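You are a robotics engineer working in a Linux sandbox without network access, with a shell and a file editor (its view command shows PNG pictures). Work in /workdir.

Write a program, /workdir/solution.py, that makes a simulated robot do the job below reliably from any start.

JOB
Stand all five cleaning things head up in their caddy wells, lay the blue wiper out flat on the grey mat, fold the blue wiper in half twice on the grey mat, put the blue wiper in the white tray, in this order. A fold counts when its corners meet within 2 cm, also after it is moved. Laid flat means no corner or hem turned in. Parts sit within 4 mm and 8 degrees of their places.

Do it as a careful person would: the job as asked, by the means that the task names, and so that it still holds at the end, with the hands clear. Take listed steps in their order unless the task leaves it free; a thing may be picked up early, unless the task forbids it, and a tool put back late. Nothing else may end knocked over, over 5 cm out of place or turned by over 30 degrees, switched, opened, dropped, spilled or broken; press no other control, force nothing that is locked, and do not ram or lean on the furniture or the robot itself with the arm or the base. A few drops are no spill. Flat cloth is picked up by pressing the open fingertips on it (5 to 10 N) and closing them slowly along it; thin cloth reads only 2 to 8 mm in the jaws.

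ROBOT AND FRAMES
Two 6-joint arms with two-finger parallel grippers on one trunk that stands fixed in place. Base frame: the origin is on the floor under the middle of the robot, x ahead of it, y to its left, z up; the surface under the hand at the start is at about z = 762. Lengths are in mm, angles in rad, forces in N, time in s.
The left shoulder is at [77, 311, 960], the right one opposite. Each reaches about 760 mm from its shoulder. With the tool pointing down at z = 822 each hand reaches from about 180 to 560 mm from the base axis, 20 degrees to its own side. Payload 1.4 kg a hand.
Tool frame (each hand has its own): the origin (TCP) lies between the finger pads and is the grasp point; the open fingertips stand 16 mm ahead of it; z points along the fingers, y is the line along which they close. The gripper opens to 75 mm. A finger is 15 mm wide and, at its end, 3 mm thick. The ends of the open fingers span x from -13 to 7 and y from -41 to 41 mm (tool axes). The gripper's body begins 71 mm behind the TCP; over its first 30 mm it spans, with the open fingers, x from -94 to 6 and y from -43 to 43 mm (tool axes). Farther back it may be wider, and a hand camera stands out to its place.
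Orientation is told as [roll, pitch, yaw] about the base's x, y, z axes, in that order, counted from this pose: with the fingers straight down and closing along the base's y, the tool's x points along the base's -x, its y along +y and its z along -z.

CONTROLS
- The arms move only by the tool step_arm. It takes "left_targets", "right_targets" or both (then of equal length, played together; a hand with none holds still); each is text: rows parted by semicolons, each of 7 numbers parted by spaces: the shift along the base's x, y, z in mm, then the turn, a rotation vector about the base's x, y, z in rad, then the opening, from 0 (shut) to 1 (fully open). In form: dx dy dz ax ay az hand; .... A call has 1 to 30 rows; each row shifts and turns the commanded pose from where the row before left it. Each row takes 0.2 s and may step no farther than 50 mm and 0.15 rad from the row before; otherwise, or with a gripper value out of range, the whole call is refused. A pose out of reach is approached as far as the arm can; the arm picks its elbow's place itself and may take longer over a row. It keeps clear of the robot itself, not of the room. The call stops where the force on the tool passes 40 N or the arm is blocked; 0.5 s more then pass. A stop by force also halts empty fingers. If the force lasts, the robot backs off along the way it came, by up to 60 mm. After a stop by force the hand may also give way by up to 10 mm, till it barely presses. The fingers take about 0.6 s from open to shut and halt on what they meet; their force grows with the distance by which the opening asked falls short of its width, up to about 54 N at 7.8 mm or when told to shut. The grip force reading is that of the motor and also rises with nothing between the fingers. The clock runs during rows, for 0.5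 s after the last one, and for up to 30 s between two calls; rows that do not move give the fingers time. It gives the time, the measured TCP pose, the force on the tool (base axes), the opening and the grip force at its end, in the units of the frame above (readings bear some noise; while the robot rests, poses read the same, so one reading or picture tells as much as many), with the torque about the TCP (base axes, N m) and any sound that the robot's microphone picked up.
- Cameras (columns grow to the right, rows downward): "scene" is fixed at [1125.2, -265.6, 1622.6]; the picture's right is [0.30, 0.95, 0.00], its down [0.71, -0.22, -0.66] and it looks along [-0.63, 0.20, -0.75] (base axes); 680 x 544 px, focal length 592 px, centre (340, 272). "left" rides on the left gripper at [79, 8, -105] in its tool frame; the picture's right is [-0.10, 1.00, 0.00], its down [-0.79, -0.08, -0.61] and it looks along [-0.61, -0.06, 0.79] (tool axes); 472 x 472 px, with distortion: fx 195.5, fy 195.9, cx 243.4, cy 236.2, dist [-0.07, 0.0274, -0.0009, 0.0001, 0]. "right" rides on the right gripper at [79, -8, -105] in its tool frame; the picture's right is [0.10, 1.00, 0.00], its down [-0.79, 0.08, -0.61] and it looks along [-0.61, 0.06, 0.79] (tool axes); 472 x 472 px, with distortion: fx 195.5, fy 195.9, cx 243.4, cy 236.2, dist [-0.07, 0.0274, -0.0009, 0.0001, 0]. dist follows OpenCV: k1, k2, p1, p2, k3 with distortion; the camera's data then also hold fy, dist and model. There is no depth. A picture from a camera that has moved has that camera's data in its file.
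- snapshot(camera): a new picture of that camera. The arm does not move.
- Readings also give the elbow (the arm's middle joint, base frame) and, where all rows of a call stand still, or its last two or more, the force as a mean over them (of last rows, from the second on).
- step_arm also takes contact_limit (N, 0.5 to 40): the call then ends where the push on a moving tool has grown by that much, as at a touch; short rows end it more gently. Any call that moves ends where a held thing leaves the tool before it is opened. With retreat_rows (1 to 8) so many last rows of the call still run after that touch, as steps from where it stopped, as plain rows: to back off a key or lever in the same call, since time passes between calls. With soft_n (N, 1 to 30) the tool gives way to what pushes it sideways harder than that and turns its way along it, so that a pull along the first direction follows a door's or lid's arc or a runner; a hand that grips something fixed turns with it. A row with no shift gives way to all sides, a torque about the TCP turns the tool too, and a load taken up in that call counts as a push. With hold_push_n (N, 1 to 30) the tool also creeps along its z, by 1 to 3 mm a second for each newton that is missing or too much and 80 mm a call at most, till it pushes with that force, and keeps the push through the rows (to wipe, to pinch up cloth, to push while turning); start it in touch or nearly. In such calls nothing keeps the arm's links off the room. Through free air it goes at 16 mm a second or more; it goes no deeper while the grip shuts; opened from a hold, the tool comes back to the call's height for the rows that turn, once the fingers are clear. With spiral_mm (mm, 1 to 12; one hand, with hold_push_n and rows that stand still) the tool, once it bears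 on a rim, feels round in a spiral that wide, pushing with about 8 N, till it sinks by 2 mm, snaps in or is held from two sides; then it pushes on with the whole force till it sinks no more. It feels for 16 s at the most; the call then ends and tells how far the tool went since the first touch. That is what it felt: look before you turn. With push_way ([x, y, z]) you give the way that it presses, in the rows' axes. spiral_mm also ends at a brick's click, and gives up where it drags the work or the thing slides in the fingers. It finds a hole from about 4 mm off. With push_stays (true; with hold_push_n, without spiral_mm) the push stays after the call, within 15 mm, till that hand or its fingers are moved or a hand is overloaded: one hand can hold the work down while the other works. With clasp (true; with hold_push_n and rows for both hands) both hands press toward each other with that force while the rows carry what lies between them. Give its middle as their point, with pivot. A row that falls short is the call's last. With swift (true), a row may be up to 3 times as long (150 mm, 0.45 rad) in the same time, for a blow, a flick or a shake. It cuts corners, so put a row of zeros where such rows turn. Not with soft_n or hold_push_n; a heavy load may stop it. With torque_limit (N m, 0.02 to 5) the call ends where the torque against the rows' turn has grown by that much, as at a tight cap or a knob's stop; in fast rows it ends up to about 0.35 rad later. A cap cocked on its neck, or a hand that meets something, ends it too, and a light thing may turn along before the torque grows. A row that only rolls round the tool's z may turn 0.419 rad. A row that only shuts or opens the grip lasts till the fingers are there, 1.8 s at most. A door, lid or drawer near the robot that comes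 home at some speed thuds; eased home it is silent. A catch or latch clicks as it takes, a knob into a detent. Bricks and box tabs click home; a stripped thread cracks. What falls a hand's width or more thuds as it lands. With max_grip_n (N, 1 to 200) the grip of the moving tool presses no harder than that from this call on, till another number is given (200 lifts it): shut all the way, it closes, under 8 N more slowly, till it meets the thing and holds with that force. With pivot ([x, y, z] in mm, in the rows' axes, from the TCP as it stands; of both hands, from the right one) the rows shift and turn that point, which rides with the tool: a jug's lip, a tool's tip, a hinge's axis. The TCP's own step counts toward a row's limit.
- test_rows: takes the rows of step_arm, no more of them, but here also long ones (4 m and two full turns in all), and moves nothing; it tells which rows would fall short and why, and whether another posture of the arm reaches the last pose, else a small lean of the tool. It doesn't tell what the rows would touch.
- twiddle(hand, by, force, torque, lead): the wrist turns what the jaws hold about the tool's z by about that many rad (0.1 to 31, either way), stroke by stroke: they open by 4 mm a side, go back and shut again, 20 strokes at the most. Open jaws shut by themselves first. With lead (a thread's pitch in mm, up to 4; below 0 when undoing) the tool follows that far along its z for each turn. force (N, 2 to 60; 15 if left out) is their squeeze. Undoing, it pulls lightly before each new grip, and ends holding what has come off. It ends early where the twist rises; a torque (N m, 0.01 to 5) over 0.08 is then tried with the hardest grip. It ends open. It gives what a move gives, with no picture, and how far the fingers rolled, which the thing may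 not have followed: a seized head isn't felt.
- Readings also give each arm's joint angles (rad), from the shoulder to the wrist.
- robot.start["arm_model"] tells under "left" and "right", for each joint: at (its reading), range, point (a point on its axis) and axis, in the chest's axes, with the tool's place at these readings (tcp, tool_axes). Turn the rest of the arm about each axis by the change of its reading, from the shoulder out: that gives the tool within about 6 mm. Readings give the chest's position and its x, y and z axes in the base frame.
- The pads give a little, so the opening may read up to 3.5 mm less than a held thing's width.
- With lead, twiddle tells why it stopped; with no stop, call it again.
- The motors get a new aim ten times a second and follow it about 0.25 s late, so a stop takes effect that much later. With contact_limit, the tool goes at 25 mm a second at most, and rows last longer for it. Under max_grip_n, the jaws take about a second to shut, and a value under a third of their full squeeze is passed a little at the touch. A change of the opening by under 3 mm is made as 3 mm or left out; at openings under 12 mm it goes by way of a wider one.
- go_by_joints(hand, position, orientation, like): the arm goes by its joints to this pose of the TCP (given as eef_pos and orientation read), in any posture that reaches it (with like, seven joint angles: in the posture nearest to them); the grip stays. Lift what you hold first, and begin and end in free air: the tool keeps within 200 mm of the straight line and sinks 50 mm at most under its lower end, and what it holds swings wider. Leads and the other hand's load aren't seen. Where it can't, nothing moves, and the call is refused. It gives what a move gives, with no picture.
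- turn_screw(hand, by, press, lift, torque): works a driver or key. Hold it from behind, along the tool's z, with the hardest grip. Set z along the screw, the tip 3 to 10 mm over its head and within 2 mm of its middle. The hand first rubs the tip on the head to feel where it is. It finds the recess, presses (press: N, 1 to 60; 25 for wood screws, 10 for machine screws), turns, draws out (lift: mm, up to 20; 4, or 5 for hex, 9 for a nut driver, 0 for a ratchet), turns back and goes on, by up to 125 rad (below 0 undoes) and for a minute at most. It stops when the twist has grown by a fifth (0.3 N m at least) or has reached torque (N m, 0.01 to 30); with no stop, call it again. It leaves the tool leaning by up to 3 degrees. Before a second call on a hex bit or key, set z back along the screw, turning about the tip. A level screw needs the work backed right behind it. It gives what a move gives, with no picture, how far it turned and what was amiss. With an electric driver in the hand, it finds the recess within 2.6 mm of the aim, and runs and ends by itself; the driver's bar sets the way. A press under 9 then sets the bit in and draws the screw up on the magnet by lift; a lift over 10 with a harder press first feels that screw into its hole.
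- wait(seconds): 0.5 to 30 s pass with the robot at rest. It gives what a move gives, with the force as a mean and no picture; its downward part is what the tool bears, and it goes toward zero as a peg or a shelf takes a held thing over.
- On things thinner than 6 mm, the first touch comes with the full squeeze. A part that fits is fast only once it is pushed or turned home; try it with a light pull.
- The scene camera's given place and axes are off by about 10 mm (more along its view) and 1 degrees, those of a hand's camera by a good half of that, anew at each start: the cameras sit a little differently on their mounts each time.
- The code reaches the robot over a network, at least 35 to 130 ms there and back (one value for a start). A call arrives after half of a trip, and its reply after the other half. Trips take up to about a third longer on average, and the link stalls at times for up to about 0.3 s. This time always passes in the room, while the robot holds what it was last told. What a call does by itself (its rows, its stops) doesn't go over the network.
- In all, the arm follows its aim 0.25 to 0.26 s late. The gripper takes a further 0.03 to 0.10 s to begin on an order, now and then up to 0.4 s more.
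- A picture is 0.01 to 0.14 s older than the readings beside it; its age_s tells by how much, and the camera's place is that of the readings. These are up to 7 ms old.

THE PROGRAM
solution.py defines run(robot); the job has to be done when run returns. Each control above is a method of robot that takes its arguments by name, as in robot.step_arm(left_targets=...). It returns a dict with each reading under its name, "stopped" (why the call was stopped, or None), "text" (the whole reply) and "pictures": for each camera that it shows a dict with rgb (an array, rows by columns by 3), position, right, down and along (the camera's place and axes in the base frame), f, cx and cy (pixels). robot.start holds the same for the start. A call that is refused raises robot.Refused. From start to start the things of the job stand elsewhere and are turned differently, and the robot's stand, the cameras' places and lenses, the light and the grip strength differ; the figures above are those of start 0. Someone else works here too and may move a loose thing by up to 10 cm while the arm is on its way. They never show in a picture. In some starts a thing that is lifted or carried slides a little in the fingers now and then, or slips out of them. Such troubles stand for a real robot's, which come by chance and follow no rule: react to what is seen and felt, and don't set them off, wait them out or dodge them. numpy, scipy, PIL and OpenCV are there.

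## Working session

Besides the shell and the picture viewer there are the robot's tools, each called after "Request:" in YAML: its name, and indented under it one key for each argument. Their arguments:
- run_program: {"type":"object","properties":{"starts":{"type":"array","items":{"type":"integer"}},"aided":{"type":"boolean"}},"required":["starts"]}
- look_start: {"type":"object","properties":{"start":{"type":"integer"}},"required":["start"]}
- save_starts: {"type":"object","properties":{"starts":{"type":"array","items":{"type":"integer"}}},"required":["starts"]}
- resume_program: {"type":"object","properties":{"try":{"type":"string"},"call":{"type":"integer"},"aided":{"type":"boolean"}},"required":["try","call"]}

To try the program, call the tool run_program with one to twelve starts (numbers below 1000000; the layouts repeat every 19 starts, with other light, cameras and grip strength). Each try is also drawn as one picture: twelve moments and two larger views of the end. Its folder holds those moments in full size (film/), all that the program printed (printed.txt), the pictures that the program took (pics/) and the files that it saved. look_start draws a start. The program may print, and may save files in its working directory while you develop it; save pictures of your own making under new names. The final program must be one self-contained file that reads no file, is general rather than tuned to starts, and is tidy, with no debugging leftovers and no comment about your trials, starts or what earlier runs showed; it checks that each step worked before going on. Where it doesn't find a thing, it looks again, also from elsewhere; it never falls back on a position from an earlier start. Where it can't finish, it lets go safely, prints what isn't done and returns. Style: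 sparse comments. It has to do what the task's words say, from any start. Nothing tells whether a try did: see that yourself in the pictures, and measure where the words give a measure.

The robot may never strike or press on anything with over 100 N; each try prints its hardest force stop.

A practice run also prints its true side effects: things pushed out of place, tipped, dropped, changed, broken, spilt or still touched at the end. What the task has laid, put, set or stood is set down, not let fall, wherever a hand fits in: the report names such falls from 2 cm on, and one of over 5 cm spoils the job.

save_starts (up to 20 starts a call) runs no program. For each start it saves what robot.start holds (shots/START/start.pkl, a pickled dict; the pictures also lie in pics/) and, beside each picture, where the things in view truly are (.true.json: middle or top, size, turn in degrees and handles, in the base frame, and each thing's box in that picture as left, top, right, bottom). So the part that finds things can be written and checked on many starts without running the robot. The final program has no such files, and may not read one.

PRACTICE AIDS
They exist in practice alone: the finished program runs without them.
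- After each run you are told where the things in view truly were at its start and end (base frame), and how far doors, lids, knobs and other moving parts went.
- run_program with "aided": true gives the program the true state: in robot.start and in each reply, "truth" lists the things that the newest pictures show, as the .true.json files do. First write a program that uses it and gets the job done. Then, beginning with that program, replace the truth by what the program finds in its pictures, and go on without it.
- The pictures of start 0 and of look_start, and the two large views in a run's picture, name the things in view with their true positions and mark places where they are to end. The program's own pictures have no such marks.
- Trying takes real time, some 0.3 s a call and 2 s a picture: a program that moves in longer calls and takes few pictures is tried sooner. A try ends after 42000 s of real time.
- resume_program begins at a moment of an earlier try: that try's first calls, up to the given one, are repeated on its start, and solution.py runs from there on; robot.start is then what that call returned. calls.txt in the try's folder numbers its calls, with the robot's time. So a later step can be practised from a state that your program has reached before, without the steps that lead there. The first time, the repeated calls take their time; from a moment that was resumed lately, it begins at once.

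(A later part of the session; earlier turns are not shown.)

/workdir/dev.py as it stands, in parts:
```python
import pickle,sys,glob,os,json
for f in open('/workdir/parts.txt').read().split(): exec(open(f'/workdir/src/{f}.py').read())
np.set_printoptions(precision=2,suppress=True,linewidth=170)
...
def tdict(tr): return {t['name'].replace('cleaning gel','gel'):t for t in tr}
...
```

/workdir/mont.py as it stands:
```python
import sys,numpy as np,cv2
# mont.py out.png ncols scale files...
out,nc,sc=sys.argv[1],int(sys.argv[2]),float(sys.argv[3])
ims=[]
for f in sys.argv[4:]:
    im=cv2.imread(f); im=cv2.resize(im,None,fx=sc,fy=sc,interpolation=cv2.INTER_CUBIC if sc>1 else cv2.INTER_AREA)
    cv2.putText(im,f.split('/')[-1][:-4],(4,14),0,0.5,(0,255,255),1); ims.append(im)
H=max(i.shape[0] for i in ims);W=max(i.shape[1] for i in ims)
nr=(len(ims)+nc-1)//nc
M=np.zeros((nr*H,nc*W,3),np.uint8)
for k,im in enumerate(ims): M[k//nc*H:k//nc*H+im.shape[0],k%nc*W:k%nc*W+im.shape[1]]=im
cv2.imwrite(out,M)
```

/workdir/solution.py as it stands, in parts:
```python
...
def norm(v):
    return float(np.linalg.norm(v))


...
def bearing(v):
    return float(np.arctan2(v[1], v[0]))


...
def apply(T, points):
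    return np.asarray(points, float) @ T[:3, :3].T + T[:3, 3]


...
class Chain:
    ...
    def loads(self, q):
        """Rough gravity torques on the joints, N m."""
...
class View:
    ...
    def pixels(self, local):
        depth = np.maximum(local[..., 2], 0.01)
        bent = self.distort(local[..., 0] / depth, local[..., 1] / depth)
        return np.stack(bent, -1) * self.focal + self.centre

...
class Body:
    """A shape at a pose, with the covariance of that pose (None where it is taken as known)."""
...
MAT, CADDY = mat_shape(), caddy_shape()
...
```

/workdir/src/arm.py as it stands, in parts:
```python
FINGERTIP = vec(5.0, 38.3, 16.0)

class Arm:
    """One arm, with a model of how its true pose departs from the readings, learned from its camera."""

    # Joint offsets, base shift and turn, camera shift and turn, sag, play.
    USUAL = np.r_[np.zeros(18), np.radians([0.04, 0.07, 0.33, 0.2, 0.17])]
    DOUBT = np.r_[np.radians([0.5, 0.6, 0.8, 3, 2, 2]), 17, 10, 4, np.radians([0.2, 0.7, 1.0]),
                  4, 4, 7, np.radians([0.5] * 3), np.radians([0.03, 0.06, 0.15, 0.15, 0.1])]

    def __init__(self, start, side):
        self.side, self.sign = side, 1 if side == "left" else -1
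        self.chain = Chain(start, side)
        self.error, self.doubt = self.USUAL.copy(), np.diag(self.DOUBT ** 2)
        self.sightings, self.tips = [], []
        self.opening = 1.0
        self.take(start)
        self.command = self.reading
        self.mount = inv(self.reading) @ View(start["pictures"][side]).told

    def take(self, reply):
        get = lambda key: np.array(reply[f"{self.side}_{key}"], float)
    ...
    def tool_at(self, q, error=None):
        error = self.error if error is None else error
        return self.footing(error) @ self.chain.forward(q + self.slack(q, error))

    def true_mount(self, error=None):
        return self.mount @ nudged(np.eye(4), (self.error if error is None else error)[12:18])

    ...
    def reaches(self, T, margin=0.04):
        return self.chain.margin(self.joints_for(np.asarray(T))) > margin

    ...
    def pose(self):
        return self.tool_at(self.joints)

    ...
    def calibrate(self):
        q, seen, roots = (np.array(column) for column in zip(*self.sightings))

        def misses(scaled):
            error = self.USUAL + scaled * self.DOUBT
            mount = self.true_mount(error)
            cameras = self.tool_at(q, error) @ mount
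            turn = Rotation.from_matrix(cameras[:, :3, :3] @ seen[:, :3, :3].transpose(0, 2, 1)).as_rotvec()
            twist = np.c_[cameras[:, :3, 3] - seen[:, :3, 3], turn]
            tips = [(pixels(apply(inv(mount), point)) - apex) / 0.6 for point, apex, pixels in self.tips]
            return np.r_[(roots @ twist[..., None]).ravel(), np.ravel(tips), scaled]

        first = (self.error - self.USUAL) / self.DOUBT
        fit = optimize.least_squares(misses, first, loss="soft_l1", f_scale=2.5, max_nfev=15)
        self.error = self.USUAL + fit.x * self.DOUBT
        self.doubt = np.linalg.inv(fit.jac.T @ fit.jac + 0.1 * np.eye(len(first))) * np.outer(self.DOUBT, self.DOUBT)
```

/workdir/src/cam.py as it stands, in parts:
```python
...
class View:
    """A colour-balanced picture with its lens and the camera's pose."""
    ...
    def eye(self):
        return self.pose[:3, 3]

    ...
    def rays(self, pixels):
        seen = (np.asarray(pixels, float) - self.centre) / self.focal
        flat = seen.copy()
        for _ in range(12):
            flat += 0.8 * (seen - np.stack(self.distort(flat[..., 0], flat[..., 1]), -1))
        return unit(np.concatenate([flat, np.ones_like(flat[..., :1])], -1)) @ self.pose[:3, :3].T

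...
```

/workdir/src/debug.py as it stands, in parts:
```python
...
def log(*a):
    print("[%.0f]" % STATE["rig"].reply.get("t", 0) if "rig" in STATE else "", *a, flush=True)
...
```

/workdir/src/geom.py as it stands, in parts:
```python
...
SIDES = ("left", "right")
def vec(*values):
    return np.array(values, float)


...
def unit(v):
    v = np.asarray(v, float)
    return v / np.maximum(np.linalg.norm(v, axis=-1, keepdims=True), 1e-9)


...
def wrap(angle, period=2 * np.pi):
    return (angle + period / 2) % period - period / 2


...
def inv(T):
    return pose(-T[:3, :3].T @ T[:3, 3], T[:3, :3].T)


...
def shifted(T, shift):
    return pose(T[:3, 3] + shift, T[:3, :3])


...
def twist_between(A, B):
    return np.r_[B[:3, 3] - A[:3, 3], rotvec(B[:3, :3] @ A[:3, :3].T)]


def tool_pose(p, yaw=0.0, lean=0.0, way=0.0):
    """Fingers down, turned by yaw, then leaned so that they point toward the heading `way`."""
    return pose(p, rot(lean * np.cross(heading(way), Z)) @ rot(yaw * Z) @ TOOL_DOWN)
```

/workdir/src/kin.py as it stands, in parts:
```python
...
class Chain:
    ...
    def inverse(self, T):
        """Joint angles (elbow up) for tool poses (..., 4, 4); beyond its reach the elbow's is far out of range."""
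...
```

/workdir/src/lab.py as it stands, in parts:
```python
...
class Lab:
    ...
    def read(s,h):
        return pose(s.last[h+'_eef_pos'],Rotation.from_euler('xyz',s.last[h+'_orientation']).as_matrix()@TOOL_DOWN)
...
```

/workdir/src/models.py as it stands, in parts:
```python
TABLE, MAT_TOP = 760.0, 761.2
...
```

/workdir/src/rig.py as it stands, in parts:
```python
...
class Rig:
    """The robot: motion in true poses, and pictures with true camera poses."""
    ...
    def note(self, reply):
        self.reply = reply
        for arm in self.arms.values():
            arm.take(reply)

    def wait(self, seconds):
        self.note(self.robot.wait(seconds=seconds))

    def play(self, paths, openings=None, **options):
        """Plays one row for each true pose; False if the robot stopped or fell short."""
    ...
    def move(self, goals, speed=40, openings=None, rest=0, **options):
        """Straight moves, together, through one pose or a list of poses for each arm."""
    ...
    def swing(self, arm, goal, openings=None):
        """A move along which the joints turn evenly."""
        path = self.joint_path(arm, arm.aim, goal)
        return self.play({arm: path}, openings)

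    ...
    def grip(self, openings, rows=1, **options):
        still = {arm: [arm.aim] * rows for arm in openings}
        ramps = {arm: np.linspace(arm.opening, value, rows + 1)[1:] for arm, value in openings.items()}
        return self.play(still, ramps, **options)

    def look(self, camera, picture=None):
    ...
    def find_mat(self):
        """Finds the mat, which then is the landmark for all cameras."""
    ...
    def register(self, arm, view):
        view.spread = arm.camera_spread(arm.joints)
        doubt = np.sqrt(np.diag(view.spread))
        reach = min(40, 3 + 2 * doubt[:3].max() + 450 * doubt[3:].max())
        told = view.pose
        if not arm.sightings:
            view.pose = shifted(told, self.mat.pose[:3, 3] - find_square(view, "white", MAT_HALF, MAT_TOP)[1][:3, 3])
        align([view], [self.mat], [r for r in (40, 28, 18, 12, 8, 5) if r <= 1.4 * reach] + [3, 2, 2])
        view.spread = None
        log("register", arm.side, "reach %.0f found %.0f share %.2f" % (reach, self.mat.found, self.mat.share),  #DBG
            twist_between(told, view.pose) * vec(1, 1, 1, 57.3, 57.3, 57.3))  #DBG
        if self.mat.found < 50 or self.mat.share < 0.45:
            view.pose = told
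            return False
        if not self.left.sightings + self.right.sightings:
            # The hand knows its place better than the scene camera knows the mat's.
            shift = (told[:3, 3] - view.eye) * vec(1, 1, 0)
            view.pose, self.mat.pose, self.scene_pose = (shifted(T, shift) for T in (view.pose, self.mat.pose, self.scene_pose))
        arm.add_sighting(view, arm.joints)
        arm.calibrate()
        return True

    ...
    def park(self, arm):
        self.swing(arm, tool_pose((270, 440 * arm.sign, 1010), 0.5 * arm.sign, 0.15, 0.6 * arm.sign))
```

```bash
cd /workdir && cat > an10.py <<'EOF'
exec(open('dev.py').read())
import copy
np.set_printoptions(precision=1,suppress=True,linewidth=220)
Arm.DOUBT=np.r_[np.radians([0.5, 0.6, 0.8, 5, 4, 5]), 25, 20, 6, np.radians([0.3, 1.0, 1.0]),
                  5, 5, 12, np.radians([0.6] * 3), np.radians([0.03, 0.06, 0.15, 0.15, 0.1])]
res=[]
for d in sorted(glob.glob('runs/006_*')):
    D=pickle.load(open(d+'/log.pkl','rb')); st=D['start']; T=tdict(st['truth']); c=np.array(T['grey mat']['top']); c[2]=MAT_TOP
    fix=pose(c)@inv(D['mat'])
    for side in SIDES:
        st2=dict(st); j=json.load(open(f'{d}/pics/000_{side}.json')); j['rgb']=np.zeros((472,472,3),np.uint8); st2['pictures']={side:j}
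        a=Arm(st2,side); A=D['arms'][side]
        R6=np.kron(np.eye(2),fix[:3,:3])
        a.sightings=[(q,fix@P,root@R6.T) for q,P,root in A['sightings']]
        v=View(j)
        a.calibrate(); a.calibrate(); a.calibrate()
        e=a.error
        errs=[]
        for p in ((400,300*a.sign,800),(450,100*a.sign,800),(315,300*a.sign,990)):
            Tt=tool_pose(p); q=a.chain.inverse(Tt); errs.append(twist_between(Tt,a.tool_at(q))[:3])
        # fingertip rays in the tool frame
        m=a.true_mount(); v.pose=m
        tips={}
        for pt,apex in A['tips']: tips.setdefault(np.sign(pt[1]),[]).append(apex)
        out=[]
        for k in (-1,1):
            if k in tips:
                r=v.rays(np.median(tips[k],0)); p=v.eye+r*(16-v.eye[2])/r[2]; out.append(p[:2]); 
            else: out.append(vec(np.nan,np.nan))
        print(d[-7:],side[0],len(a.sightings),np.degrees(e[:6]),e[6:9],np.degrees(e[9:12]),e[12:15],np.degrees(e[15:18]),'|',*errs[:2],'|',*out)
        res.append(np.r_[np.degrees(e[:6]),e[6:9],np.degrees(e[9:12]),e[12:15],np.degrees(e[15:]),np.ravel(errs),np.ravel(out)])
res=np.array(res); np.set_printoptions(precision=2)
print(np.nanmean(res,0)); print(np.nanstd(res,0))
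EOF
python3 an10.py
```

```text
_start1 l 7 [-0.1 -0.   0.3 -6.3  3.5  4.3] [-26.6  -8.1   8.6] [ 0.1 -0.3  0.4] [ 0.9 -0.3  7.4] [ 0.6 -0.2 -0.2] | [-5.9  2.2  3.4] [-1.2 -6.7  1.3] | [  7.  -38.3] [ 7.6 39.5]
_start1 r 7 [ 0.  -0.2  0.   0.7 -0.4 -0.5] [ 4.6 -2.1 -1.8] [-0.1 -0.7  0. ] [-2.2 -2.6 10.5] [ 0.1 -0.5 -0.3] | [-0.6 -1.3  1.4] [-0.7 -4.3  0.5] | [  4.8 -38.9] [ 4.4 39.1]
start13 l 7 [ 0.1 -0.1  0.1 -1.8  0.9 -2. ] [-5.4 -0.8 -0.2] [ 0.1 -1.  -0.3] [-1.   4.7 16.9] [-0.  -0.2 -0.1] | [-0.8  1.7  1.5] [-1.   0.2 -0.1] | [  4.5 -39.2] [ 5.5 39.1]
start13 r 7 [ 0.2  0.2 -1.7  2.9  4.2 -1.4] [3.9 3.3 2.1] [-0.1  0.7  0.7] [ 3.3 -0.4  3.1] [ 0.  -0.2 -0.3] | [-3.5 -5.   1.5] [-3.1 -6.7 -2.9] | [  5.3 -38.6] [ 4.9 39.6]
start16 l 7 [-0.  -0.2 -0.5 -3.2 -0.4 -3.1] [-16.8   0.4   1.7] [ 0.1 -0.4  0.1] [-0.3 -1.1  0.5] [0.  0.2 0.2] | [-2.1  3.1  1.9] [-4.  -2.1  0.8] | [  5.5 -38.6] [ 7.8 51.5]
start16 r 7 [-0.1 -0.2 -0.2 -1.5 -0.9  2.4] [-6.9 -3.5  2.2] [-0.2 -0.3 -0.3] [-5.3  3.   9.3] [-0.3 -0.   0.2] | [-1.6 -1.9  2.3] [-2.2 -0.7  1. ] | [  5.  -38.9] [ 4.7 38.3]
_start2 l 7 [ 0.1  0.1 -0.1  1.7  0.3 -2.8] [6.6 1.5 0.9] [ 0.3 -0.7 -0.2] [-3.4  0.3 -4.4] [-0.5 -0.2  0. ] | [-3.5  3.5  3. ] [-3.3  8.2  0.2] | [  5.  -37.1] [ 5.4 39.9]
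_start2 r 6 [-0.1 -0.2  0.4 -0.8 -2.4 -0.4] [-0.1 -3.  -0.3] [-0.1 -0.7 -0.5] [-0.3 -4.3 -0.8] [ 0.5 -0.2 -0.2] | [-1.3 -0.2  0.9] [-1.6 -2.3  0.6] | [  4.9 -39.7] [ 4.4 39.1]
_start4 l 7 [ 0.  -0.2  0.1 -1.4  0.5  2.6] [-4.5  2.3 -1. ] [ 0.  -0.7 -0.1] [ 0.6  1.5 11.1] [ 0.1 -0.  -0.1] | [-1.8  0.8  0.4] [-1.9 -0.1 -0.4] | [  4.6 -39.1] [ 4.5 39.1]
_start4 r 7 [-0.1 -0.  -0.1 -2.4 -1.9  0.9] [-10.1  -3.1   0.9] [-0.2 -0.8 -0.4] [-1.3 -7.5  2.2] [-0.1 -0.4 -0.2] | [-2.  -0.7  1.1] [-3.3  0.9 -0.3] | [  5.2 -39.9] [ 5.  38.3]
_start5 l 6 [-0.  -0.1  0.6 -7.3 -0.7  1.1] [-21.5   0.6   3. ] [-0.  -1.   0.1] [ -3.1  -4.6 -14.7] [0.3 0.5 0.5] | [ 1.8 -1.3 -1.5] [-0.2 -9.8 -3.2] | [  6.1 -37.1] [ 5.9 41. ]
_start5 r 7 [-0.  -0.2 -0.   1.2  0.9 -3.1] [5.3 3.5 0.3] [-0.1 -0.3 -0.1] [-1.   3.5 -5.3] [ 0.  0. -0.] | [-2.7 -2.3  1.7] [-0.7 -5.8 -0.1] | [  5.3 -39.1] [ 4.6 39. ]
_start8 l 6 [-0.2 -0.1 -0.  -4.2 -3.8 -7.9] [-17.    0.3  -0.9] [ 0.2 -1.   0.7] [-0.8 -2.5  2.6] [0.7 0.  0.2] | [-0.9  1.2 -0.3] [-3.8 -2.6 -0.7] | [  4.4 -39.2] [ 4.1 39.6]
_start8 r 7 [ 0.1 -0.1 -0.2  0.2  2.1 -0.9] [ 1.7  0.2 -0.4] [-0.2 -0.6  0.5] [-4.9  6.8 -5. ] [ 0.1 -0.2  0. ] | [-0.4 -3.1  2.4] [-0.2 -3.6  0.3] | [  5.4 -39. ] [ 5.  38.7]
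_start9 l 7 [ 0.1 -0.2 -0.   0.1  0.   2.4] [ 2.4  3.7 -1.5] [ 0.1 -0.7 -0.2] [-5.6 -0.3  2.6] [-0.1 -0.2  0. ] | [-0.1  0.5  1.2] [-0.8  2.   0.1] | [  4.2 -39.2] [ 4.4 39.1]
_start9 r 6 [-0.1  0.   0.2 -1.1 -1.3 -0.4] [-3.7 -1.7  0.3] [-0.2 -0.9 -0.4] [ 4.5  0.4 -8.7] [-0.3  0.6  0.2] | [-2.7 -1.2  1.5] [-2.6 -2.4  0.2] | [  4.8 -39.6] [ 5.1 38.7]
[ -0.01  -0.1   -0.08  -1.44   0.04  -0.55  -5.52  -0.42   0.87  -0.02  -0.59   0.01  -1.25  -0.2    1.71   0.07  -0.06   0.     0.05   0.08   0.4    0.21   0.17  -1.75  -0.24   1.39  -1.91  -2.24  -0.19  -2.37  -0.19
   1.13   5.13 -38.84   5.21  39.97]
[0.09 0.14 0.5  2.69 1.98 2.85 9.96 3.02 2.4  0.16 0.4  0.39 2.75 3.55 7.94 0.32 0.26 0.21 0.01 0.01 0.18 0.02 0.06 1.69 2.23 1.15 1.26 4.07 1.2  1.53 2.15 1.75 0.67 0.78 1.04 3.05]
```

```bash
cd /workdir && python3 - <<'EOF'
import re
s=open('src/arm.py').read()
s=s.replace("FINGERTIP = vec(5.0, 38.3, 16.0)","FINGERTIP = vec(5.1, 39.1, 16.0)")
s=s.replace("""    USUAL = np.r_[np.zeros(18), np.radians([0.04, 0.07, 0.33, 0.2, 0.17])]
    DOUBT = np.r_[np.radians([0.5, 0.6, 0.8, 3, 2, 2]), 17, 10, 4, np.radians([0.2, 0.7, 1.0]),
                  4, 4, 7, np.radians([0.5] * 3), np.radians([0.03, 0.06, 0.15, 0.15, 0.1])]
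""","""    USUAL = np.r_[np.zeros(10), np.radians(-0.6), np.zeros(7), np.radians([0.05, 0.08, 0.4, 0.21, 0.17])]
    DOUBT = np.r_[np.radians([0.5, 0.5, 0.8, 4, 3, 4]), 18, 10, 4, np.radians([0.25, 0.6, 1.2]),
                  4, 4, 9, np.radians([0.45] * 3), np.radians([0.03, 0.06, 0.2, 0.15, 0.12])]
""")
s=s.replace("""        self.mount = inv(self.reading) @ View(start["pictures"][side]).told
""","""        self.mount = inv(self.reading) @ View(start["pictures"][side]).told
        self.calibrate()
""")
s=s.replace("""        q, seen, roots = (np.array(column) for column in zip(*self.sightings))

        def misses(scaled):
            error = self.USUAL + scaled * self.DOUBT
            mount = self.true_mount(error)
            cameras = self.tool_at(q, error) @ mount
            turn = Rotation.from_matrix(cameras[:, :3, :3] @ seen[:, :3, :3].transpose(0, 2, 1)).as_rotvec()
            twist = np.c_[cameras[:, :3, 3] - seen[:, :3, 3], turn]
            tips = [(pixels(apply(inv(mount), point)) - apex) / 0.6 for point, apex, pixels in self.tips]
            return np.r_[(roots @ twist[..., None]).ravel(), np.ravel(tips), scaled]
""","""        # In the middle of its field the grasp point is read nearly right, however the hand is tilted.
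        middle = tool_pose((400, 280 * self.sign, 850))
        blank = (self.chain.inverse(middle), np.eye(4), np.zeros((6, 6)))
        q, seen, roots = (np.array(column) for column in zip(blank, *self.sightings))

        def misses(scaled):
            error = self.USUAL + scaled * self.DOUBT
            mount, tools = self.true_mount(error), self.tool_at(q, error)
            cameras = tools @ mount
            turn = Rotation.from_matrix(cameras[:, :3, :3] @ seen[:, :3, :3].transpose(0, 2, 1)).as_rotvec()
            twist = np.c_[cameras[:, :3, 3] - seen[:, :3, 3], turn]
            tips = [(pixels(apply(inv(mount), point)) - apex) / 0.6 for point, apex, pixels in self.tips]
            return np.r_[(roots @ twist[..., None]).ravel(), np.ravel(tips), (tools[0] - middle)[:3, 3] / 6, scaled]
""")
open('src/arm.py','w').write(s)
s=open('src/rig.py').read()
s=s.replace("shift = (told[:3, 3] - view.eye) * vec(1, 1, 0)","shift = (arm.reading - view.pose @ inv(arm.mount))[:3, 3] * vec(1, 1, 0)")
open('src/rig.py','w').write(s)
EOF
cat > src/debug.py <<'EOF'
import pickle, os, base64, zlib
np.set_printoptions(precision=1, suppress=True, linewidth=200)
LOG = []
STATE = {}
def log(*a):
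    with open("dbg.txt", "a") as f:
        print("[%.0f #%d]" % (STATE["rig"].reply.get("t", 0), STATE["rig"].robot.n) if "rig" in STATE else "", *a, file=f)
class Spy:
    def __init__(s, robot):
        s.r = robot; s.start = robot.start; s.Refused = robot.Refused; s.truth = robot.start.get("truth"); s.n = 0
    def __getattr__(s, name):
        f = getattr(s.r, name)
        def call(**k):
            r = f(**k); s.n += 1
            if name == "snapshot": s.truth = r.get("truth")
            return r
        return call
def record(rig, view, picture):
    STATE["rig"] = rig
    view.number = rig.robot.n
    LOG.append(dict(n=rig.robot.n, cam=view.name, view=view, lens={k: v for k, v in picture.items() if k != "rgb"}, gain=rig.gains[view.name].copy(),
                    truth=rig.robot.truth, tools={s: a.pose for s, a in rig.arms.items()}, gaps={s: a.gap for s, a in rig.arms.items()},
                    joints={s: a.joints for s, a in rig.arms.items()}, t=rig.reply.get("t"), tag=STATE.get("tag")))
    for e in LOG[-12:-11]:
        if "view" in e: e["pose"] = e.pop("view").pose
def dump(rig, **more):
    out = [{**{k: v for k, v in e.items() if k != "view"}, **({"pose": e["view"].pose} if "view" in e else {})} for e in LOG]
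    arms = {s: dict(error=a.error, doubt=a.doubt, mount=a.mount, tips=[t[:2] for t in a.tips], sightings=a.sightings) for s, a in rig.arms.items()}
    start = {k: v for k, v in rig.robot.start.items() if k != "pictures"}
    pickle.dump(dict(log=out, arms=arms, mat=rig.mat.pose if rig.mat else None, scene=rig.scene_pose, start=start, gains=rig.gains, **more), open("log.pkl", "wb"))
def truth(rig, name):
    return next((t for t in rig.robot.truth or [] if name in t["name"]), None)
def checkpoint(rig, name, **more):
    """Saves what a resumed run needs."""
    st = STATE.get("start") or rig.robot.start
    start = {k: v for k, v in st.items() if k not in ("pictures", "text")}
    start["pictures"] = {c: {**p, "rgb": np.zeros((4, 4, 3), np.uint8)} for c, p in st["pictures"].items()}
    arms = {s: dict(error=a.error, doubt=a.doubt, sightings=a.sightings, tips=[t[:2] for t in a.tips], opening=a.opening, command=a.command) for s, a in rig.arms.items()}
    pickle.dump(dict(n=rig.robot.n, start=start, arms=arms, mat=rig.mat.pose, scene=rig.scene_pose, gains=rig.gains, more=more), open(f"cp_{rig.robot.n:04d}_{name}.pkl", "wb"))
def restore(robot):
    D = pickle.loads(zlib.decompress(base64.b64decode(RESUME)))
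    spy = Spy(robot); now = spy.start; spy.start = STATE["start"] = D["start"]; spy.n = D["n"]
    rig = Rig(spy); STATE["rig"] = rig
    rig.mat, rig.scene_pose, rig.gains = Body(MAT, D["mat"]), D["scene"], D["gains"]
    rig.note(now)
    for s, a in rig.arms.items():
        a.__dict__.update(D["arms"][s]); v = View(D["start"]["pictures"][s]); a.tips = [(*t, v.pixels) for t in a.tips]
    return rig, D["more"]
RESUME = None
EOF
cat > build.py <<'EOF'
import sys,re,base64,zlib,glob
# build.py main.py [final | checkpoint-file]: concatenates the parts
parts=open('/workdir/parts.txt').read().split()
final=len(sys.argv)>2 and sys.argv[2]=='final'
txt=[open(f'/workdir/src/{p}.py').read().rstrip('\n') for p in parts if not(final and p=='debug')]+[open(sys.argv[1]).read().rstrip('\n')]
s='\n\n\n'.join(txt)+'\n'
if final: s=''.join(l for l in s.splitlines(True) if '#DBG' not in l)
elif len(sys.argv)>2:
    f=sorted(glob.glob(sys.argv[2]))[-1]; print('resume from',f)
    s=s.replace('RESUME = None','RESUME = %r'%base64.b64encode(zlib.compress(open(f,'rb').read())))
open('/workdir/solution.py','w').write(s); compile(s,'solution.py','exec')
EOF
cat > exp_c1.py <<'EOF'
def setup(robot):
    if RESUME: return restore(robot)[0]
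    rig=Rig(Spy(robot)); rig.find_mat()
    rig.park(rig.left)
    for arm in (rig.right,rig.left):
        rig.calibrate(arm); e=arm.error
        log(arm.side,len(arm.sightings),len(arm.tips),np.degrees(e[:6]),e[6:9],np.degrees(e[9:12]),e[12:15],np.degrees(e[15:18]))
        rig.park(arm)
    checkpoint(rig,'cal')
    return rig
def wiper(rig,tag=''):
    v=rig.look('scene'); t=truth(rig,'blue wiper')
    if t:
        c=np.array(t['own_corners']); log(tag,'open',t['lies_open'],'top',t['top_z'],'own',c.tolist(),'sides',np.linalg.norm(c-np.roll(c,1,0),axis=1))
    return t
def run(robot):
    rig=setup(robot); R=rig.right
    t=wiper(rig); log('mat',rig.mat.pose[:3,3],truth(rig,'grey mat')['top'])
    m=rig.mat.pose[:3,3]
    c=np.array(t['centre'])
    rig.swing(R,tool_pose((c[0]-20,c[1],930),0.0,0.0)); rig.look('right')
    rig.move({R:tool_pose((c[0],c[1],870))}); rig.look('right')
    rig.move({R:tool_pose((c[0],c[1],790))},20); rig.grip({R:0.0}); log('gap',R.gap,R.force)
    rig.move({R:tool_pose((c[0],c[1],1000))},30); wiper(rig,'lifted')
    way=bearing(m-R.chain.base)
    hi=tool_pose((m[0]-20,m[1]-60,1120),way,1.0,way); log('reach',R.reaches(hi))
    rig.swing(R,hi); rig.wait(1); wiper(rig,'high'); rig.look('left'); rig.look('right')
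    checkpoint(rig,'hang')
    dump(rig)
EOF
python3 build.py exp_c1.py && echo ok
```

```text
ok
```

Request:
run_program:
  starts: [0,1,5,13]
  aided: true

```text
start 0: the program ran to its end; ended at 85 s after 61 calls; force stops 0; side effects: esd wiper is still touched; picture: runs/007_start0/film.png
truly, at the start (base frame, mm): cleaning caddy middle [390.0, 441.0, 778.0], turned -166.0 degrees; alcohol dispenser middle [415.0, 206.0, 806.0], turned 11.0 degrees; swab tube middle [405.0, 326.0, 803.0], turned 45.0 degrees; flux pen middle [266.0, 281.0, 767.0], turned 1.0 degrees; board brush middle [335.0, 279.0, 776.0], turned 3.0 degrees; cleaning gel bottle middle [536.0, 252.0, 804.0], turned 68.0 degrees; blue wiper middle [356.0, -339.0, 783.0], its own corners [[290.0, -286.0, 769.0], [348.0, -405.0, 761.0], [368.0, -409.0, 761.0], [383.0, -223.0, 763.0]], 27% lying open; grey mat top [455.0, -50.0, 762.0], turned -90.0 degrees; wiper tray top [600.0, -375.0, 764.0], turned -90.0 degrees; white tray middle [600.0, -375.0, 772.0], turned -90.0 degrees
truly, at the end (base frame, mm): cleaning caddy middle [390.0, 441.0, 778.0], turned -166.0 degrees; alcohol dispenser middle [415.0, 206.0, 806.0], turned 11.0 degrees; swab tube middle [405.0, 326.0, 803.0], turned 45.0 degrees; flux pen middle [266.0, 281.0, 767.0], turned 1.0 degrees; board brush middle [335.0, 279.0, 776.0], turned 3.0 degrees; cleaning gel bottle middle [536.0, 252.0, 804.0], turned 68.0 degrees; blue wiper middle [452.0, -102.0, 1094.0], its own corners [[422.0, -157.0, 980.0], [487.0, -86.0, 985.0], [477.0, -118.0, 1091.0], [480.0, -57.0, 1014.0]], 13% lying open; grey mat top [455.0, -50.0, 762.0], turned -90.0 degrees; wiper tray top [600.0, -375.0, 764.0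], turned -90.0 degrees

start 1: the program ran to its end; ended at 79 s after 58 calls; force stops 0; side effects: esd wiper is still touched; picture: runs/007_start1/film.png
truly, at the start (base frame, mm): cleaning caddy middle [528.0, 207.0, 779.0], turned 106.0 degrees; alcohol dispenser middle [410.0, 150.0, 806.0], turned -85.0 degrees; swab tube middle [412.0, 240.0, 803.0], turned -127.0 degrees; flux pen middle [236.0, 288.0, 767.0], turned 164.0 degrees; board brush middle [334.0, 226.0, 776.0], turned 0.0 degrees; cleaning gel bottle middle [347.0, 129.0, 804.0], turned -113.0 degrees; blue wiper middle [314.0, -441.0, 784.0], its own corners [[269.0, -379.0, 762.0], [291.0, -492.0, 772.0], [319.0, -508.0, 761.0], [362.0, -343.0, 761.0]], 23% lying open; grey mat top [455.0, -100.0, 762.0], turned -90.0 degrees; wiper tray top [635.0, -425.0, 764.0], turned -83.0 degrees; white tray middle [635.0, -425.0, 772.0], turned -83.0 degrees
truly, at the end (base frame, mm): cleaning caddy middle [528.0, 207.0, 779.0], turned 106.0 degrees; alcohol dispenser middle [410.0, 150.0, 806.0], turned -85.0 degrees; swab tube middle [412.0, 240.0, 803.0], turned -127.0 degrees; flux pen middle [236.0, 288.0, 767.0], turned 164.0 degrees; board brush middle [334.0, 226.0, 776.0], turned 0.0 degrees; cleaning gel bottle middle [347.0, 129.0, 804.0], turned -113.0 degrees; blue wiper middle [450.0, -161.0, 1082.0], its own corners [[386.0, -194.0, 970.0], [518.0, -174.0, 973.0], [465.0, -166.0, 1088.0], [494.0, -105.0, 1048.0]], 11% lying open; grey mat top [455.0, -100.0, 762.0], turned -90.0 degrees; wiper tray top [635.0, -425.0, 764.0], turned -83.0 degrees

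start 5: the program ran to its end; ended at 83 s after 61 calls; force stops 0; side effects: esd wiper is still touched; picture: runs/007_start5/film.png
truly, at the start (base frame, mm): cleaning caddy middle [617.0, 363.0, 778.0], turned 118.0 degrees; alcohol dispenser middle [532.0, 200.0, 808.0], turned 84.0 degrees; swab tube middle [348.0, 455.0, 803.0], turned -98.0 degrees; flux pen middle [433.0, 408.0, 767.0], turned 12.0 degrees; board brush middle [386.0, 326.0, 776.0], turned 0.0 degrees; cleaning gel bottle middle [488.0, 325.0, 804.0], turned 19.0 degrees; blue wiper middle [406.0, -305.0, 781.0], its own corners [[349.0, -243.0, 763.0], [373.0, -376.0, 776.0], [420.0, -378.0, 782.0], [451.0, -212.0, 761.0]], 26% lying open; grey mat top [505.0, 0.0, 762.0], turned -90.0 degrees; wiper tray top [650.0, -325.0, 764.0], turned -90.0 degrees
truly, at the end (base frame, mm): cleaning caddy middle [617.0, 363.0, 778.0], turned 118.0 degrees; alcohol dispenser middle [532.0, 200.0, 808.0], turned 84.0 degrees; swab tube middle [348.0, 455.0, 803.0], turned -98.0 degrees; flux pen middle [433.0, 408.0, 767.0], turned 12.0 degrees; board brush middle [386.0, 326.0, 776.0], turned 0.0 degrees; cleaning gel bottle middle [488.0, 325.0, 804.0], turned 19.0 degrees; blue wiper middle [502.0, -50.0, 1089.0], its own corners [[436.0, -51.0, 990.0], [549.0, -55.0, 958.0], [523.0, -70.0, 1089.0], [481.0, 10.0, 1068.0]], 12% lying open; grey mat top [505.0, 0.0, 762.0], turned -90.0 degrees; wiper tray top [650.0, -325.0, 764.0], turned -90.0 degrees

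start 13: the program ran to its end; ended at 82 s after 61 calls; force stops 0; side effects: esd wiper is still touched; picture: runs/007_start13/film.png
truly, at the start (base frame, mm): cleaning caddy middle [658.0, 316.0, 778.0], turned -65.0 degrees; alcohol dispenser middle [515.0, 245.0, 806.0], turned -79.0 degrees; swab tube middle [537.0, 345.0, 803.0], turned 89.0 degrees; flux pen middle [469.0, 361.0, 767.0], turned -5.0 degrees; board brush middle [381.0, 330.0, 776.0], turned -2.0 degrees; cleaning gel bottle middle [382.0, 481.0, 804.0], turned 139.0 degrees; blue wiper middle [385.0, -301.0, 778.0], its own corners [[336.0, -234.0, 761.0], [346.0, -344.0, 770.0], [442.0, -408.0, 760.0], [436.0, -193.0, 763.0]], 35% lying open; grey mat top [505.0, 0.0, 762.0], turned -90.0 degrees; wiper tray top [698.0, -326.0, 764.0], turned -97.0 degrees
truly, at the end (base frame, mm): cleaning caddy middle [658.0, 316.0, 778.0], turned -65.0 degrees; alcohol dispenser middle [515.0, 245.0, 806.0], turned -79.0 degrees; swab tube middle [537.0, 345.0, 803.0], turned 89.0 degrees; flux pen middle [469.0, 361.0, 767.0], turned -5.0 degrees; board brush middle [381.0, 330.0, 776.0], turned -2.0 degrees; cleaning gel bottle middle [382.0, 481.0, 804.0], turned 139.0 degrees; blue wiper middle [510.0, -50.0, 1050.0], its own corners [[460.0, -58.0, 950.0], [515.0, -10.0, 944.0], [554.0, -75.0, 999.0], [553.0, 6.0, 988.0]], 13% lying open; grey mat top [505.0, 0.0, 762.0], turned -90.0 degrees; wiper tray top [698.0, -326.0, 764.0], turned -97.0 degrees
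```

```bash
cd /workdir && cat runs/007_start0/dbg.txt | grep -v register | cut -c1-260; ls runs/007_start0/pics | tail -20; python3 mont.py v/a.png 3 1 $(ls runs/007_start0/pics/*.png | tail -6)
```

```text
[32 #24] right 7 9 [ 0.  -0.  -0.2  4.5 -1.2 -0.2] [23.6  0.2 -4.3] [-0.  -0.8  0.2] [ 6.3 -1.3  3.7] [ 0.2  0.4 -0.4]
[67 #46] left 7 6 [ 0.  -0.2 -0.1  0.9  1.2  2.3] [ 7.8  8.  -1.2] [-0.  -0.7 -0.2] [-2.1  2.8  4.1] [-0.4  0.1 -0.3]
[71 #48]  open 0.27 top 828.0 own [[290.0, -286.0, 769.0], [348.0, -405.0, 761.0], [368.0, -409.0, 761.0], [383.0, -223.0, 763.0]] sides [112.5 132.6  20.4 186.6]
[71 #48] mat [459.5 -41.2 761.2] [455.0, -50.0, 762.0]
[78 #54] gap 3.0 [-2.2  0.4  1. ]
[80 #56] lifted open 0.16 top 1028.0 own [[271.0, -340.0, 932.0], [337.0, -354.0, 872.0], [366.0, -364.0, 948.0], [354.0, -292.0, 881.0]] sides [108.6  90.3  82.   99.1]
[80 #56] reach True
[84 #59] high open 0.13 top 1185.0 own [[422.0, -158.0, 981.0], [488.0, -87.0, 985.0], [477.0, -118.0, 1091.0], [480.0, -57.0, 1014.0]] sides [121.1  97.  111.   98.3]
049_left.json
049_left.png
052_left.json
052_left.png
056_left.json
056_left.png
059_scene.json
059_scene.png
061_right.json
061_right.png
063_right.json
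063_right.png
068_scene.json
068_scene.png
071_scene.json
071_scene.png
072_left.json
072_left.png
073_right.json
073_right.png
```

View /workdir/v/a.png

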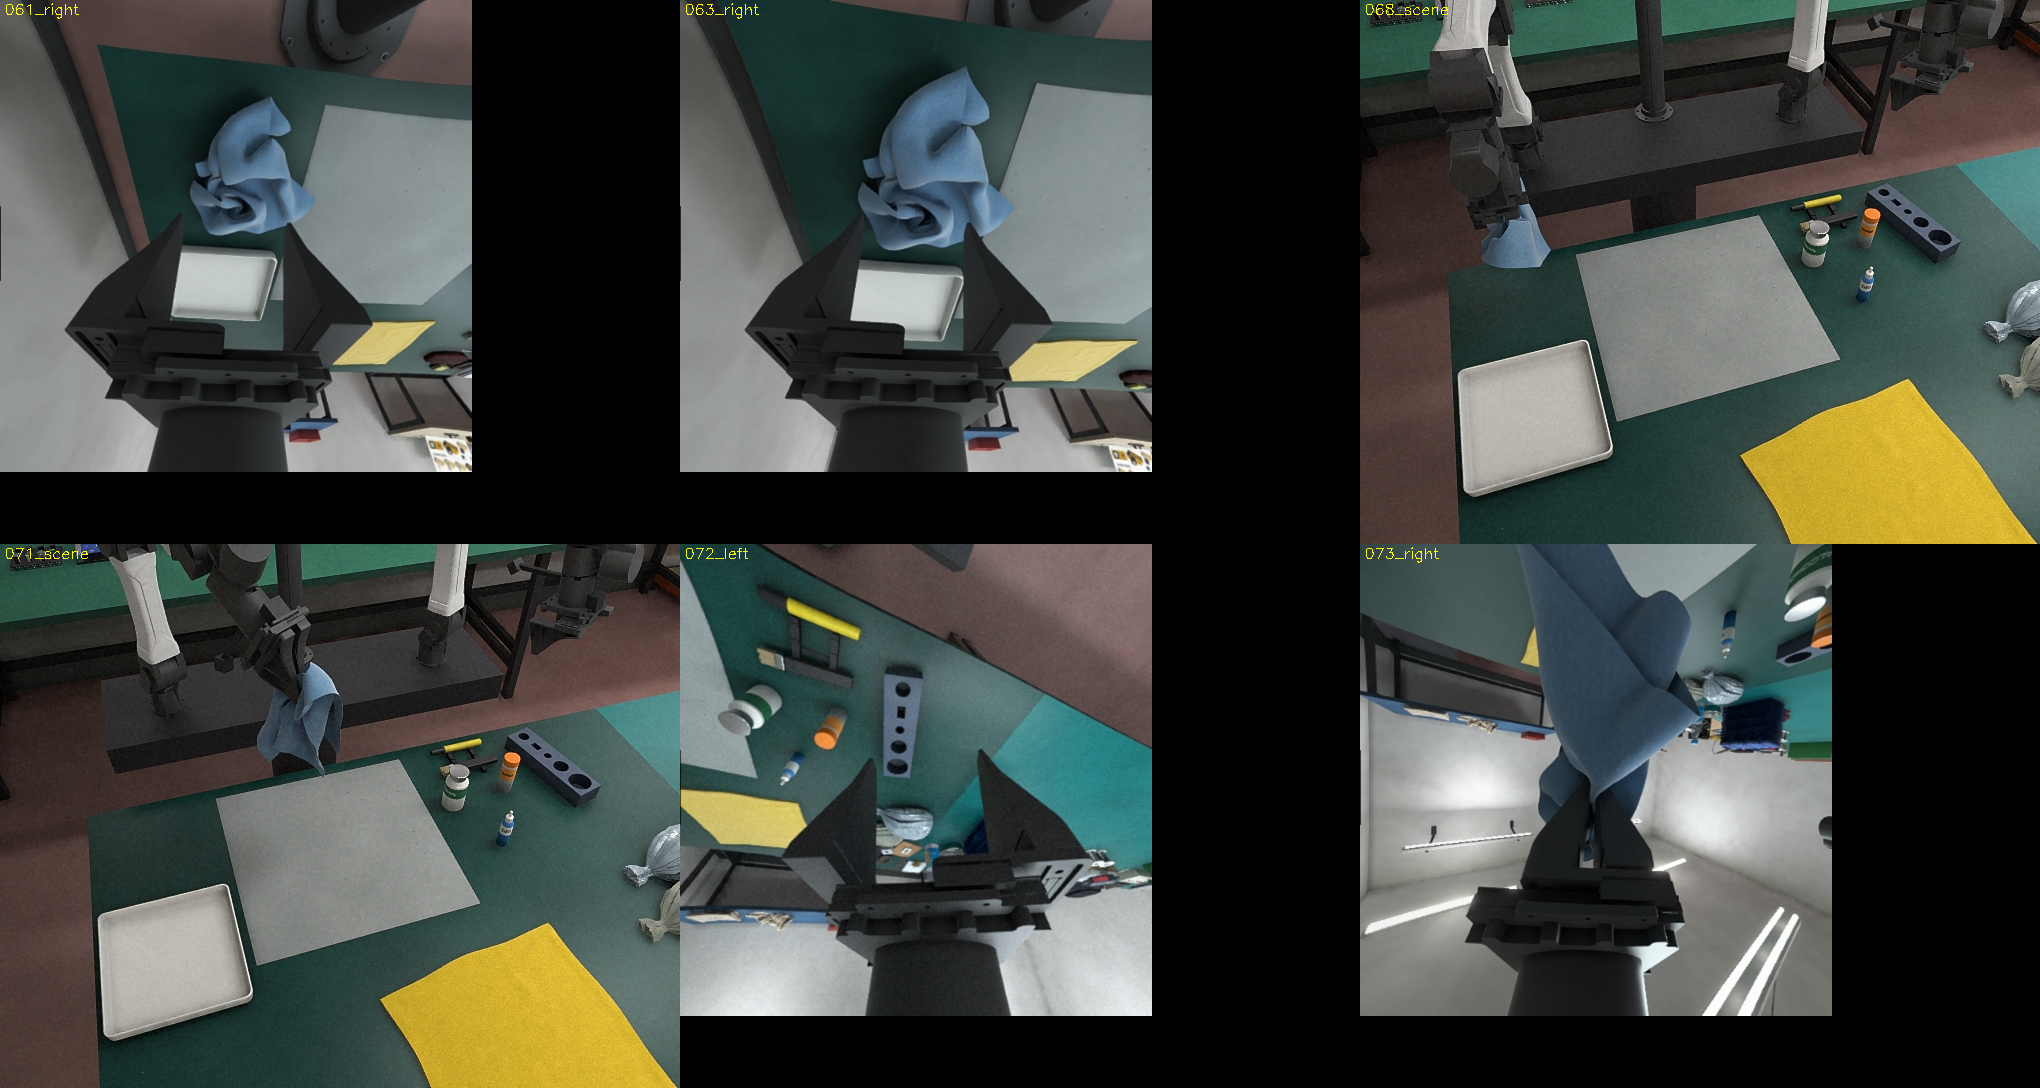

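```bash
cd /workdir && head -5 runs/007_start0/calls.txt | cut -c1-200; sed -n '45,49p' runs/007_start0/calls.txt | cut -c1-200; ls runs/007_start0/*.pkl
cat > exp_lib.py <<'EOF'
def setup(robot):
    if RESUME: return restore(robot)[0]
    rig=Rig(Spy(robot)); rig.find_mat()
    rig.park(rig.left)
    for arm in (rig.right,rig.left):
        rig.calibrate(arm); e=arm.error
        log(arm.side,len(arm.sightings),len(arm.tips),np.degrees(e[:6]),e[6:9],np.degrees(e[9:12]),e[12:15],np.degrees(e[15:18]))
        rig.park(arm)
    checkpoint(rig,'cal')
    return rig
def fixed(rig,p):
    c=np.array(next(t for t in rig.robot.start['truth'] if t['name']=='grey mat')['top']); c[2]=MAT_TOP
    return apply(rig.mat.pose@inv(pose(c)),p)
def wiper(rig,tag=''):
    STATE['tag']=tag
    v=rig.look('scene'); t=truth(rig,'blue wiper')
    if t:
        c=fixed(rig,np.array(t['own_corners'])); t=dict(t,own=c,mid=fixed(rig,t['centre']))
        log(tag,'open',t['lies_open'],'top',t['top_z'],'own',np.round(c).astype(int).tolist(),'sides',np.linalg.norm(c-np.roll(c,1,0),axis=1))
    return t
EOF
cat > exp_c2.py <<'EOF'
def pinch(rig,arm,p,yaw,width=40,lean=0,way=0,push=7):
    T=tool_pose(p,yaw,lean,way); T=shifted(T,-16*T[:3,2])
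    rig.swing(arm,shifted(T,60*Z),{arm:width/75}); rig.look(arm.side)
    rig.move({arm:shifted(T,6*Z)},20); log('near',arm.tip,arm.force)
    rig.play({arm:[arm.aim]*5},hold_push_n=push); log('pressed',arm.tip,arm.force,rig.reply['text'][:0])
    rig.look(arm.side)
    rig.grip({arm:0.0},6,hold_push_n=push); log('shut',arm.tip,arm.force,arm.gap,arm.squeeze)
    rig.look(arm.side)
    rig.move({arm:shifted(arm.pose,40*Z)},15); log('lift',arm.tip,arm.force,arm.gap,arm.squeeze)
    rig.look(arm.side)
def run(robot):
    rig=setup(robot); R=rig.right
    t=wiper(rig); m=rig.mat.pose[:3,3]
    own=t['own']; k=np.argmax(np.linalg.norm(own-t['mid'],axis=1)); out=unit((own[k]-t['mid'])*vec(1,1,0))
    p=own[k]-out*22; p[2]=TABLE+2
    yaw=wrap(bearing(out),np.pi)
    log('corner',k,p,yaw)
    pinch(rig,R,p,yaw)
    rig.move({R:shifted(R.aim,180*Z)},30); wiper(rig,'lifted')
    way=bearing(m-R.chain.base)
    hi=tool_pose((m[0]+60,m[1],1130),way,1.0,way); log('reach',R.reaches(hi))
    rig.swing(R,hi); rig.wait(1); t=wiper(rig,'high'); log('tip',R.tip,np.linalg.norm(t['own']-R.tip,axis=1))
    checkpoint(rig,'hang')
    d=unit(vec(-1,-1,0))
    a=m-d*150; a[2]=1090
    rig.move({R:tool_pose(a,way,0.9,way)},30); wiper(rig,'a')
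    for f in (0.33,0.66,1.0):
        b=m+d*(-150+310*f); b[2]=1090+(785-1090)*f
        rig.move({R:tool_pose(b,way,0.9-0.6*f,way)},20); wiper(rig,'lay')
    rig.grip({R:0.5}); rig.move({R:shifted(R.aim,100*Z)}); rig.park(R); wiper(rig,'laid')
    checkpoint(rig,'laid')
    dump(rig)
EOF
cat > b.sh <<'EOF'
#!/bin/bash
# b.sh main.py [checkpoint glob]
cat /workdir/exp_lib.py $1 > /tmp/main.py; python3 /workdir/build.py /tmp/main.py $2
EOF
chmod +x b.sh; ./b.sh exp_c2.py
```

```text
1 0.2 s snapshot
2 0.7 s snapshot
3 2.3 s step_arm
4 3.5 s step_arm
5 4.6 s wait
45 67.4 s wait
46 67.5 s snapshot
47 71.4 s step_arm
48 71.5 s snapshot
49 73.2 s step_arm
runs/007_start0/cp_0047_cal.pkl
runs/007_start0/cp_0061_hang.pkl
runs/007_start0/log.pkl
```

Request:
run_program:
  starts: [0,1,5]
  aided: true

```text
start 0: the program ran to its end; ended at 110 s after 74 calls; force stops 0; side effects: none; picture: runs/008_start0/film.png
truly, at the start (base frame, mm): cleaning caddy middle [390.0, 441.0, 778.0], turned -166.0 degrees; alcohol dispenser middle [415.0, 206.0, 806.0], turned 11.0 degrees; swab tube middle [405.0, 326.0, 803.0], turned 45.0 degrees; flux pen middle [266.0, 281.0, 767.0], turned 1.0 degrees; board brush middle [335.0, 279.0, 776.0], turned 3.0 degrees; cleaning gel bottle middle [536.0, 252.0, 804.0], turned 68.0 degrees; blue wiper middle [356.0, -339.0, 783.0], its own corners [[290.0, -286.0, 769.0], [348.0, -405.0, 761.0], [368.0, -409.0, 761.0], [383.0, -223.0, 763.0]], 27% lying open; grey mat top [455.0, -50.0, 762.0], turned -90.0 degrees; wiper tray top [600.0, -375.0, 764.0], turned -90.0 degrees; white tray middle [600.0, -375.0, 772.0], turned -90.0 degrees
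truly, at the end (base frame, mm): cleaning caddy middle [390.0, 441.0, 778.0], turned -166.0 degrees; alcohol dispenser middle [415.0, 206.0, 806.0], turned 11.0 degrees; swab tube middle [405.0, 326.0, 803.0], turned 45.0 degrees; flux pen middle [266.0, 281.0, 767.0], turned 1.0 degrees; board brush middle [335.0, 279.0, 776.0], turned 3.0 degrees; cleaning gel bottle middle [536.0, 252.0, 804.0], turned 68.0 degrees; blue wiper middle [463.0, -55.0, 772.0], its own corners [[515.0, 3.0, 775.0], [539.0, -18.0, 763.0], [529.0, 27.0, 763.0], [372.0, -162.0, 771.0]], 32% lying open; grey mat top [455.0, -50.0, 762.0], turned -90.0 degrees; wiper tray top [600.0, -375.0, 764.0], turned -90.0 degrees; white tray middle [600.0, -375.0, 772.0], turned -90.0 degrees

start 1: the program ran to its end; ended at 100 s after 74 calls; force stops 0; side effects: none; picture: runs/008_start1/film.png
truly, at the start (base frame, mm): cleaning caddy middle [528.0, 207.0, 779.0], turned 106.0 degrees; alcohol dispenser middle [410.0, 150.0, 806.0], turned -85.0 degrees; swab tube middle [412.0, 240.0, 803.0], turned -127.0 degrees; flux pen middle [236.0, 288.0, 767.0], turned 164.0 degrees; board brush middle [334.0, 226.0, 776.0], turned 0.0 degrees; cleaning gel bottle middle [347.0, 129.0, 804.0], turned -113.0 degrees; blue wiper middle [314.0, -441.0, 784.0], its own corners [[269.0, -379.0, 762.0], [291.0, -492.0, 772.0], [319.0, -508.0, 761.0], [362.0, -343.0, 761.0]], 23% lying open; grey mat top [455.0, -100.0, 762.0], turned -90.0 degrees; wiper tray top [635.0, -425.0, 764.0], turned -83.0 degrees; white tray middle [635.0, -425.0, 772.0], turned -83.0 degrees
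truly, at the end (base frame, mm): cleaning caddy middle [528.0, 207.0, 779.0], turned 106.0 degrees; alcohol dispenser middle [410.0, 150.0, 806.0], turned -85.0 degrees; swab tube middle [412.0, 240.0, 803.0], turned -127.0 degrees; flux pen middle [236.0, 288.0, 767.0], turned 164.0 degrees; board brush middle [334.0, 226.0, 776.0], turned 0.0 degrees; cleaning gel bottle middle [347.0, 129.0, 804.0], turned -113.0 degrees; blue wiper middle [459.0, -117.0, 771.0], its own corners [[470.0, -36.0, 770.0], [498.0, -180.0, 765.0], [456.0, 0.0, 763.0], [319.0, -208.0, 763.0]], 38% lying open; grey mat top [455.0, -100.0, 762.0], turned -90.0 degrees; wiper tray top [635.0, -425.0, 764.0], turned -83.0 degrees; white tray middle [635.0, -425.0, 772.0], turned -83.0 degrees

start 5: the program ran to its end; ended at 105 s after 74 calls; force stops 0; side effects: esd wiper on the floor; picture: runs/008_start5/film.png
truly, at the start (base frame, mm): cleaning caddy middle [617.0, 363.0, 778.0], turned 118.0 degrees; alcohol dispenser middle [532.0, 200.0, 808.0], turned 84.0 degrees; swab tube middle [348.0, 455.0, 803.0], turned -98.0 degrees; flux pen middle [433.0, 408.0, 767.0], turned 12.0 degrees; board brush middle [386.0, 326.0, 776.0], turned 0.0 degrees; cleaning gel bottle middle [488.0, 325.0, 804.0], turned 19.0 degrees; blue wiper middle [406.0, -305.0, 781.0], its own corners [[349.0, -243.0, 763.0], [373.0, -376.0, 776.0], [420.0, -378.0, 782.0], [451.0, -212.0, 761.0]], 26% lying open; grey mat top [505.0, 0.0, 762.0], turned -90.0 degrees; wiper tray top [650.0, -325.0, 764.0], turned -90.0 degrees
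truly, at the end (base frame, mm): cleaning caddy middle [617.0, 363.0, 778.0], turned 118.0 degrees; alcohol dispenser middle [532.0, 200.0, 808.0], turned 84.0 degrees; swab tube middle [348.0, 455.0, 803.0], turned -98.0 degrees; flux pen middle [433.0, 408.0, 767.0], turned 12.0 degrees; board brush middle [386.0, 326.0, 776.0], turned 0.0 degrees; cleaning gel bottle middle [488.0, 325.0, 804.0], turned 19.0 degrees; blue wiper middle [357.0, -262.0, 9.0], its own corners [[262.0, -335.0, 12.0], [530.0, -264.0, 2.0], [449.0, -179.0, 15.0], [198.0, -221.0, 7.0]], 41% lying open; grey mat top [505.0, 0.0, 762.0], turned -90.0 degrees; wiper tray top [650.0, -325.0, 764.0], turned -90.0 degrees
```

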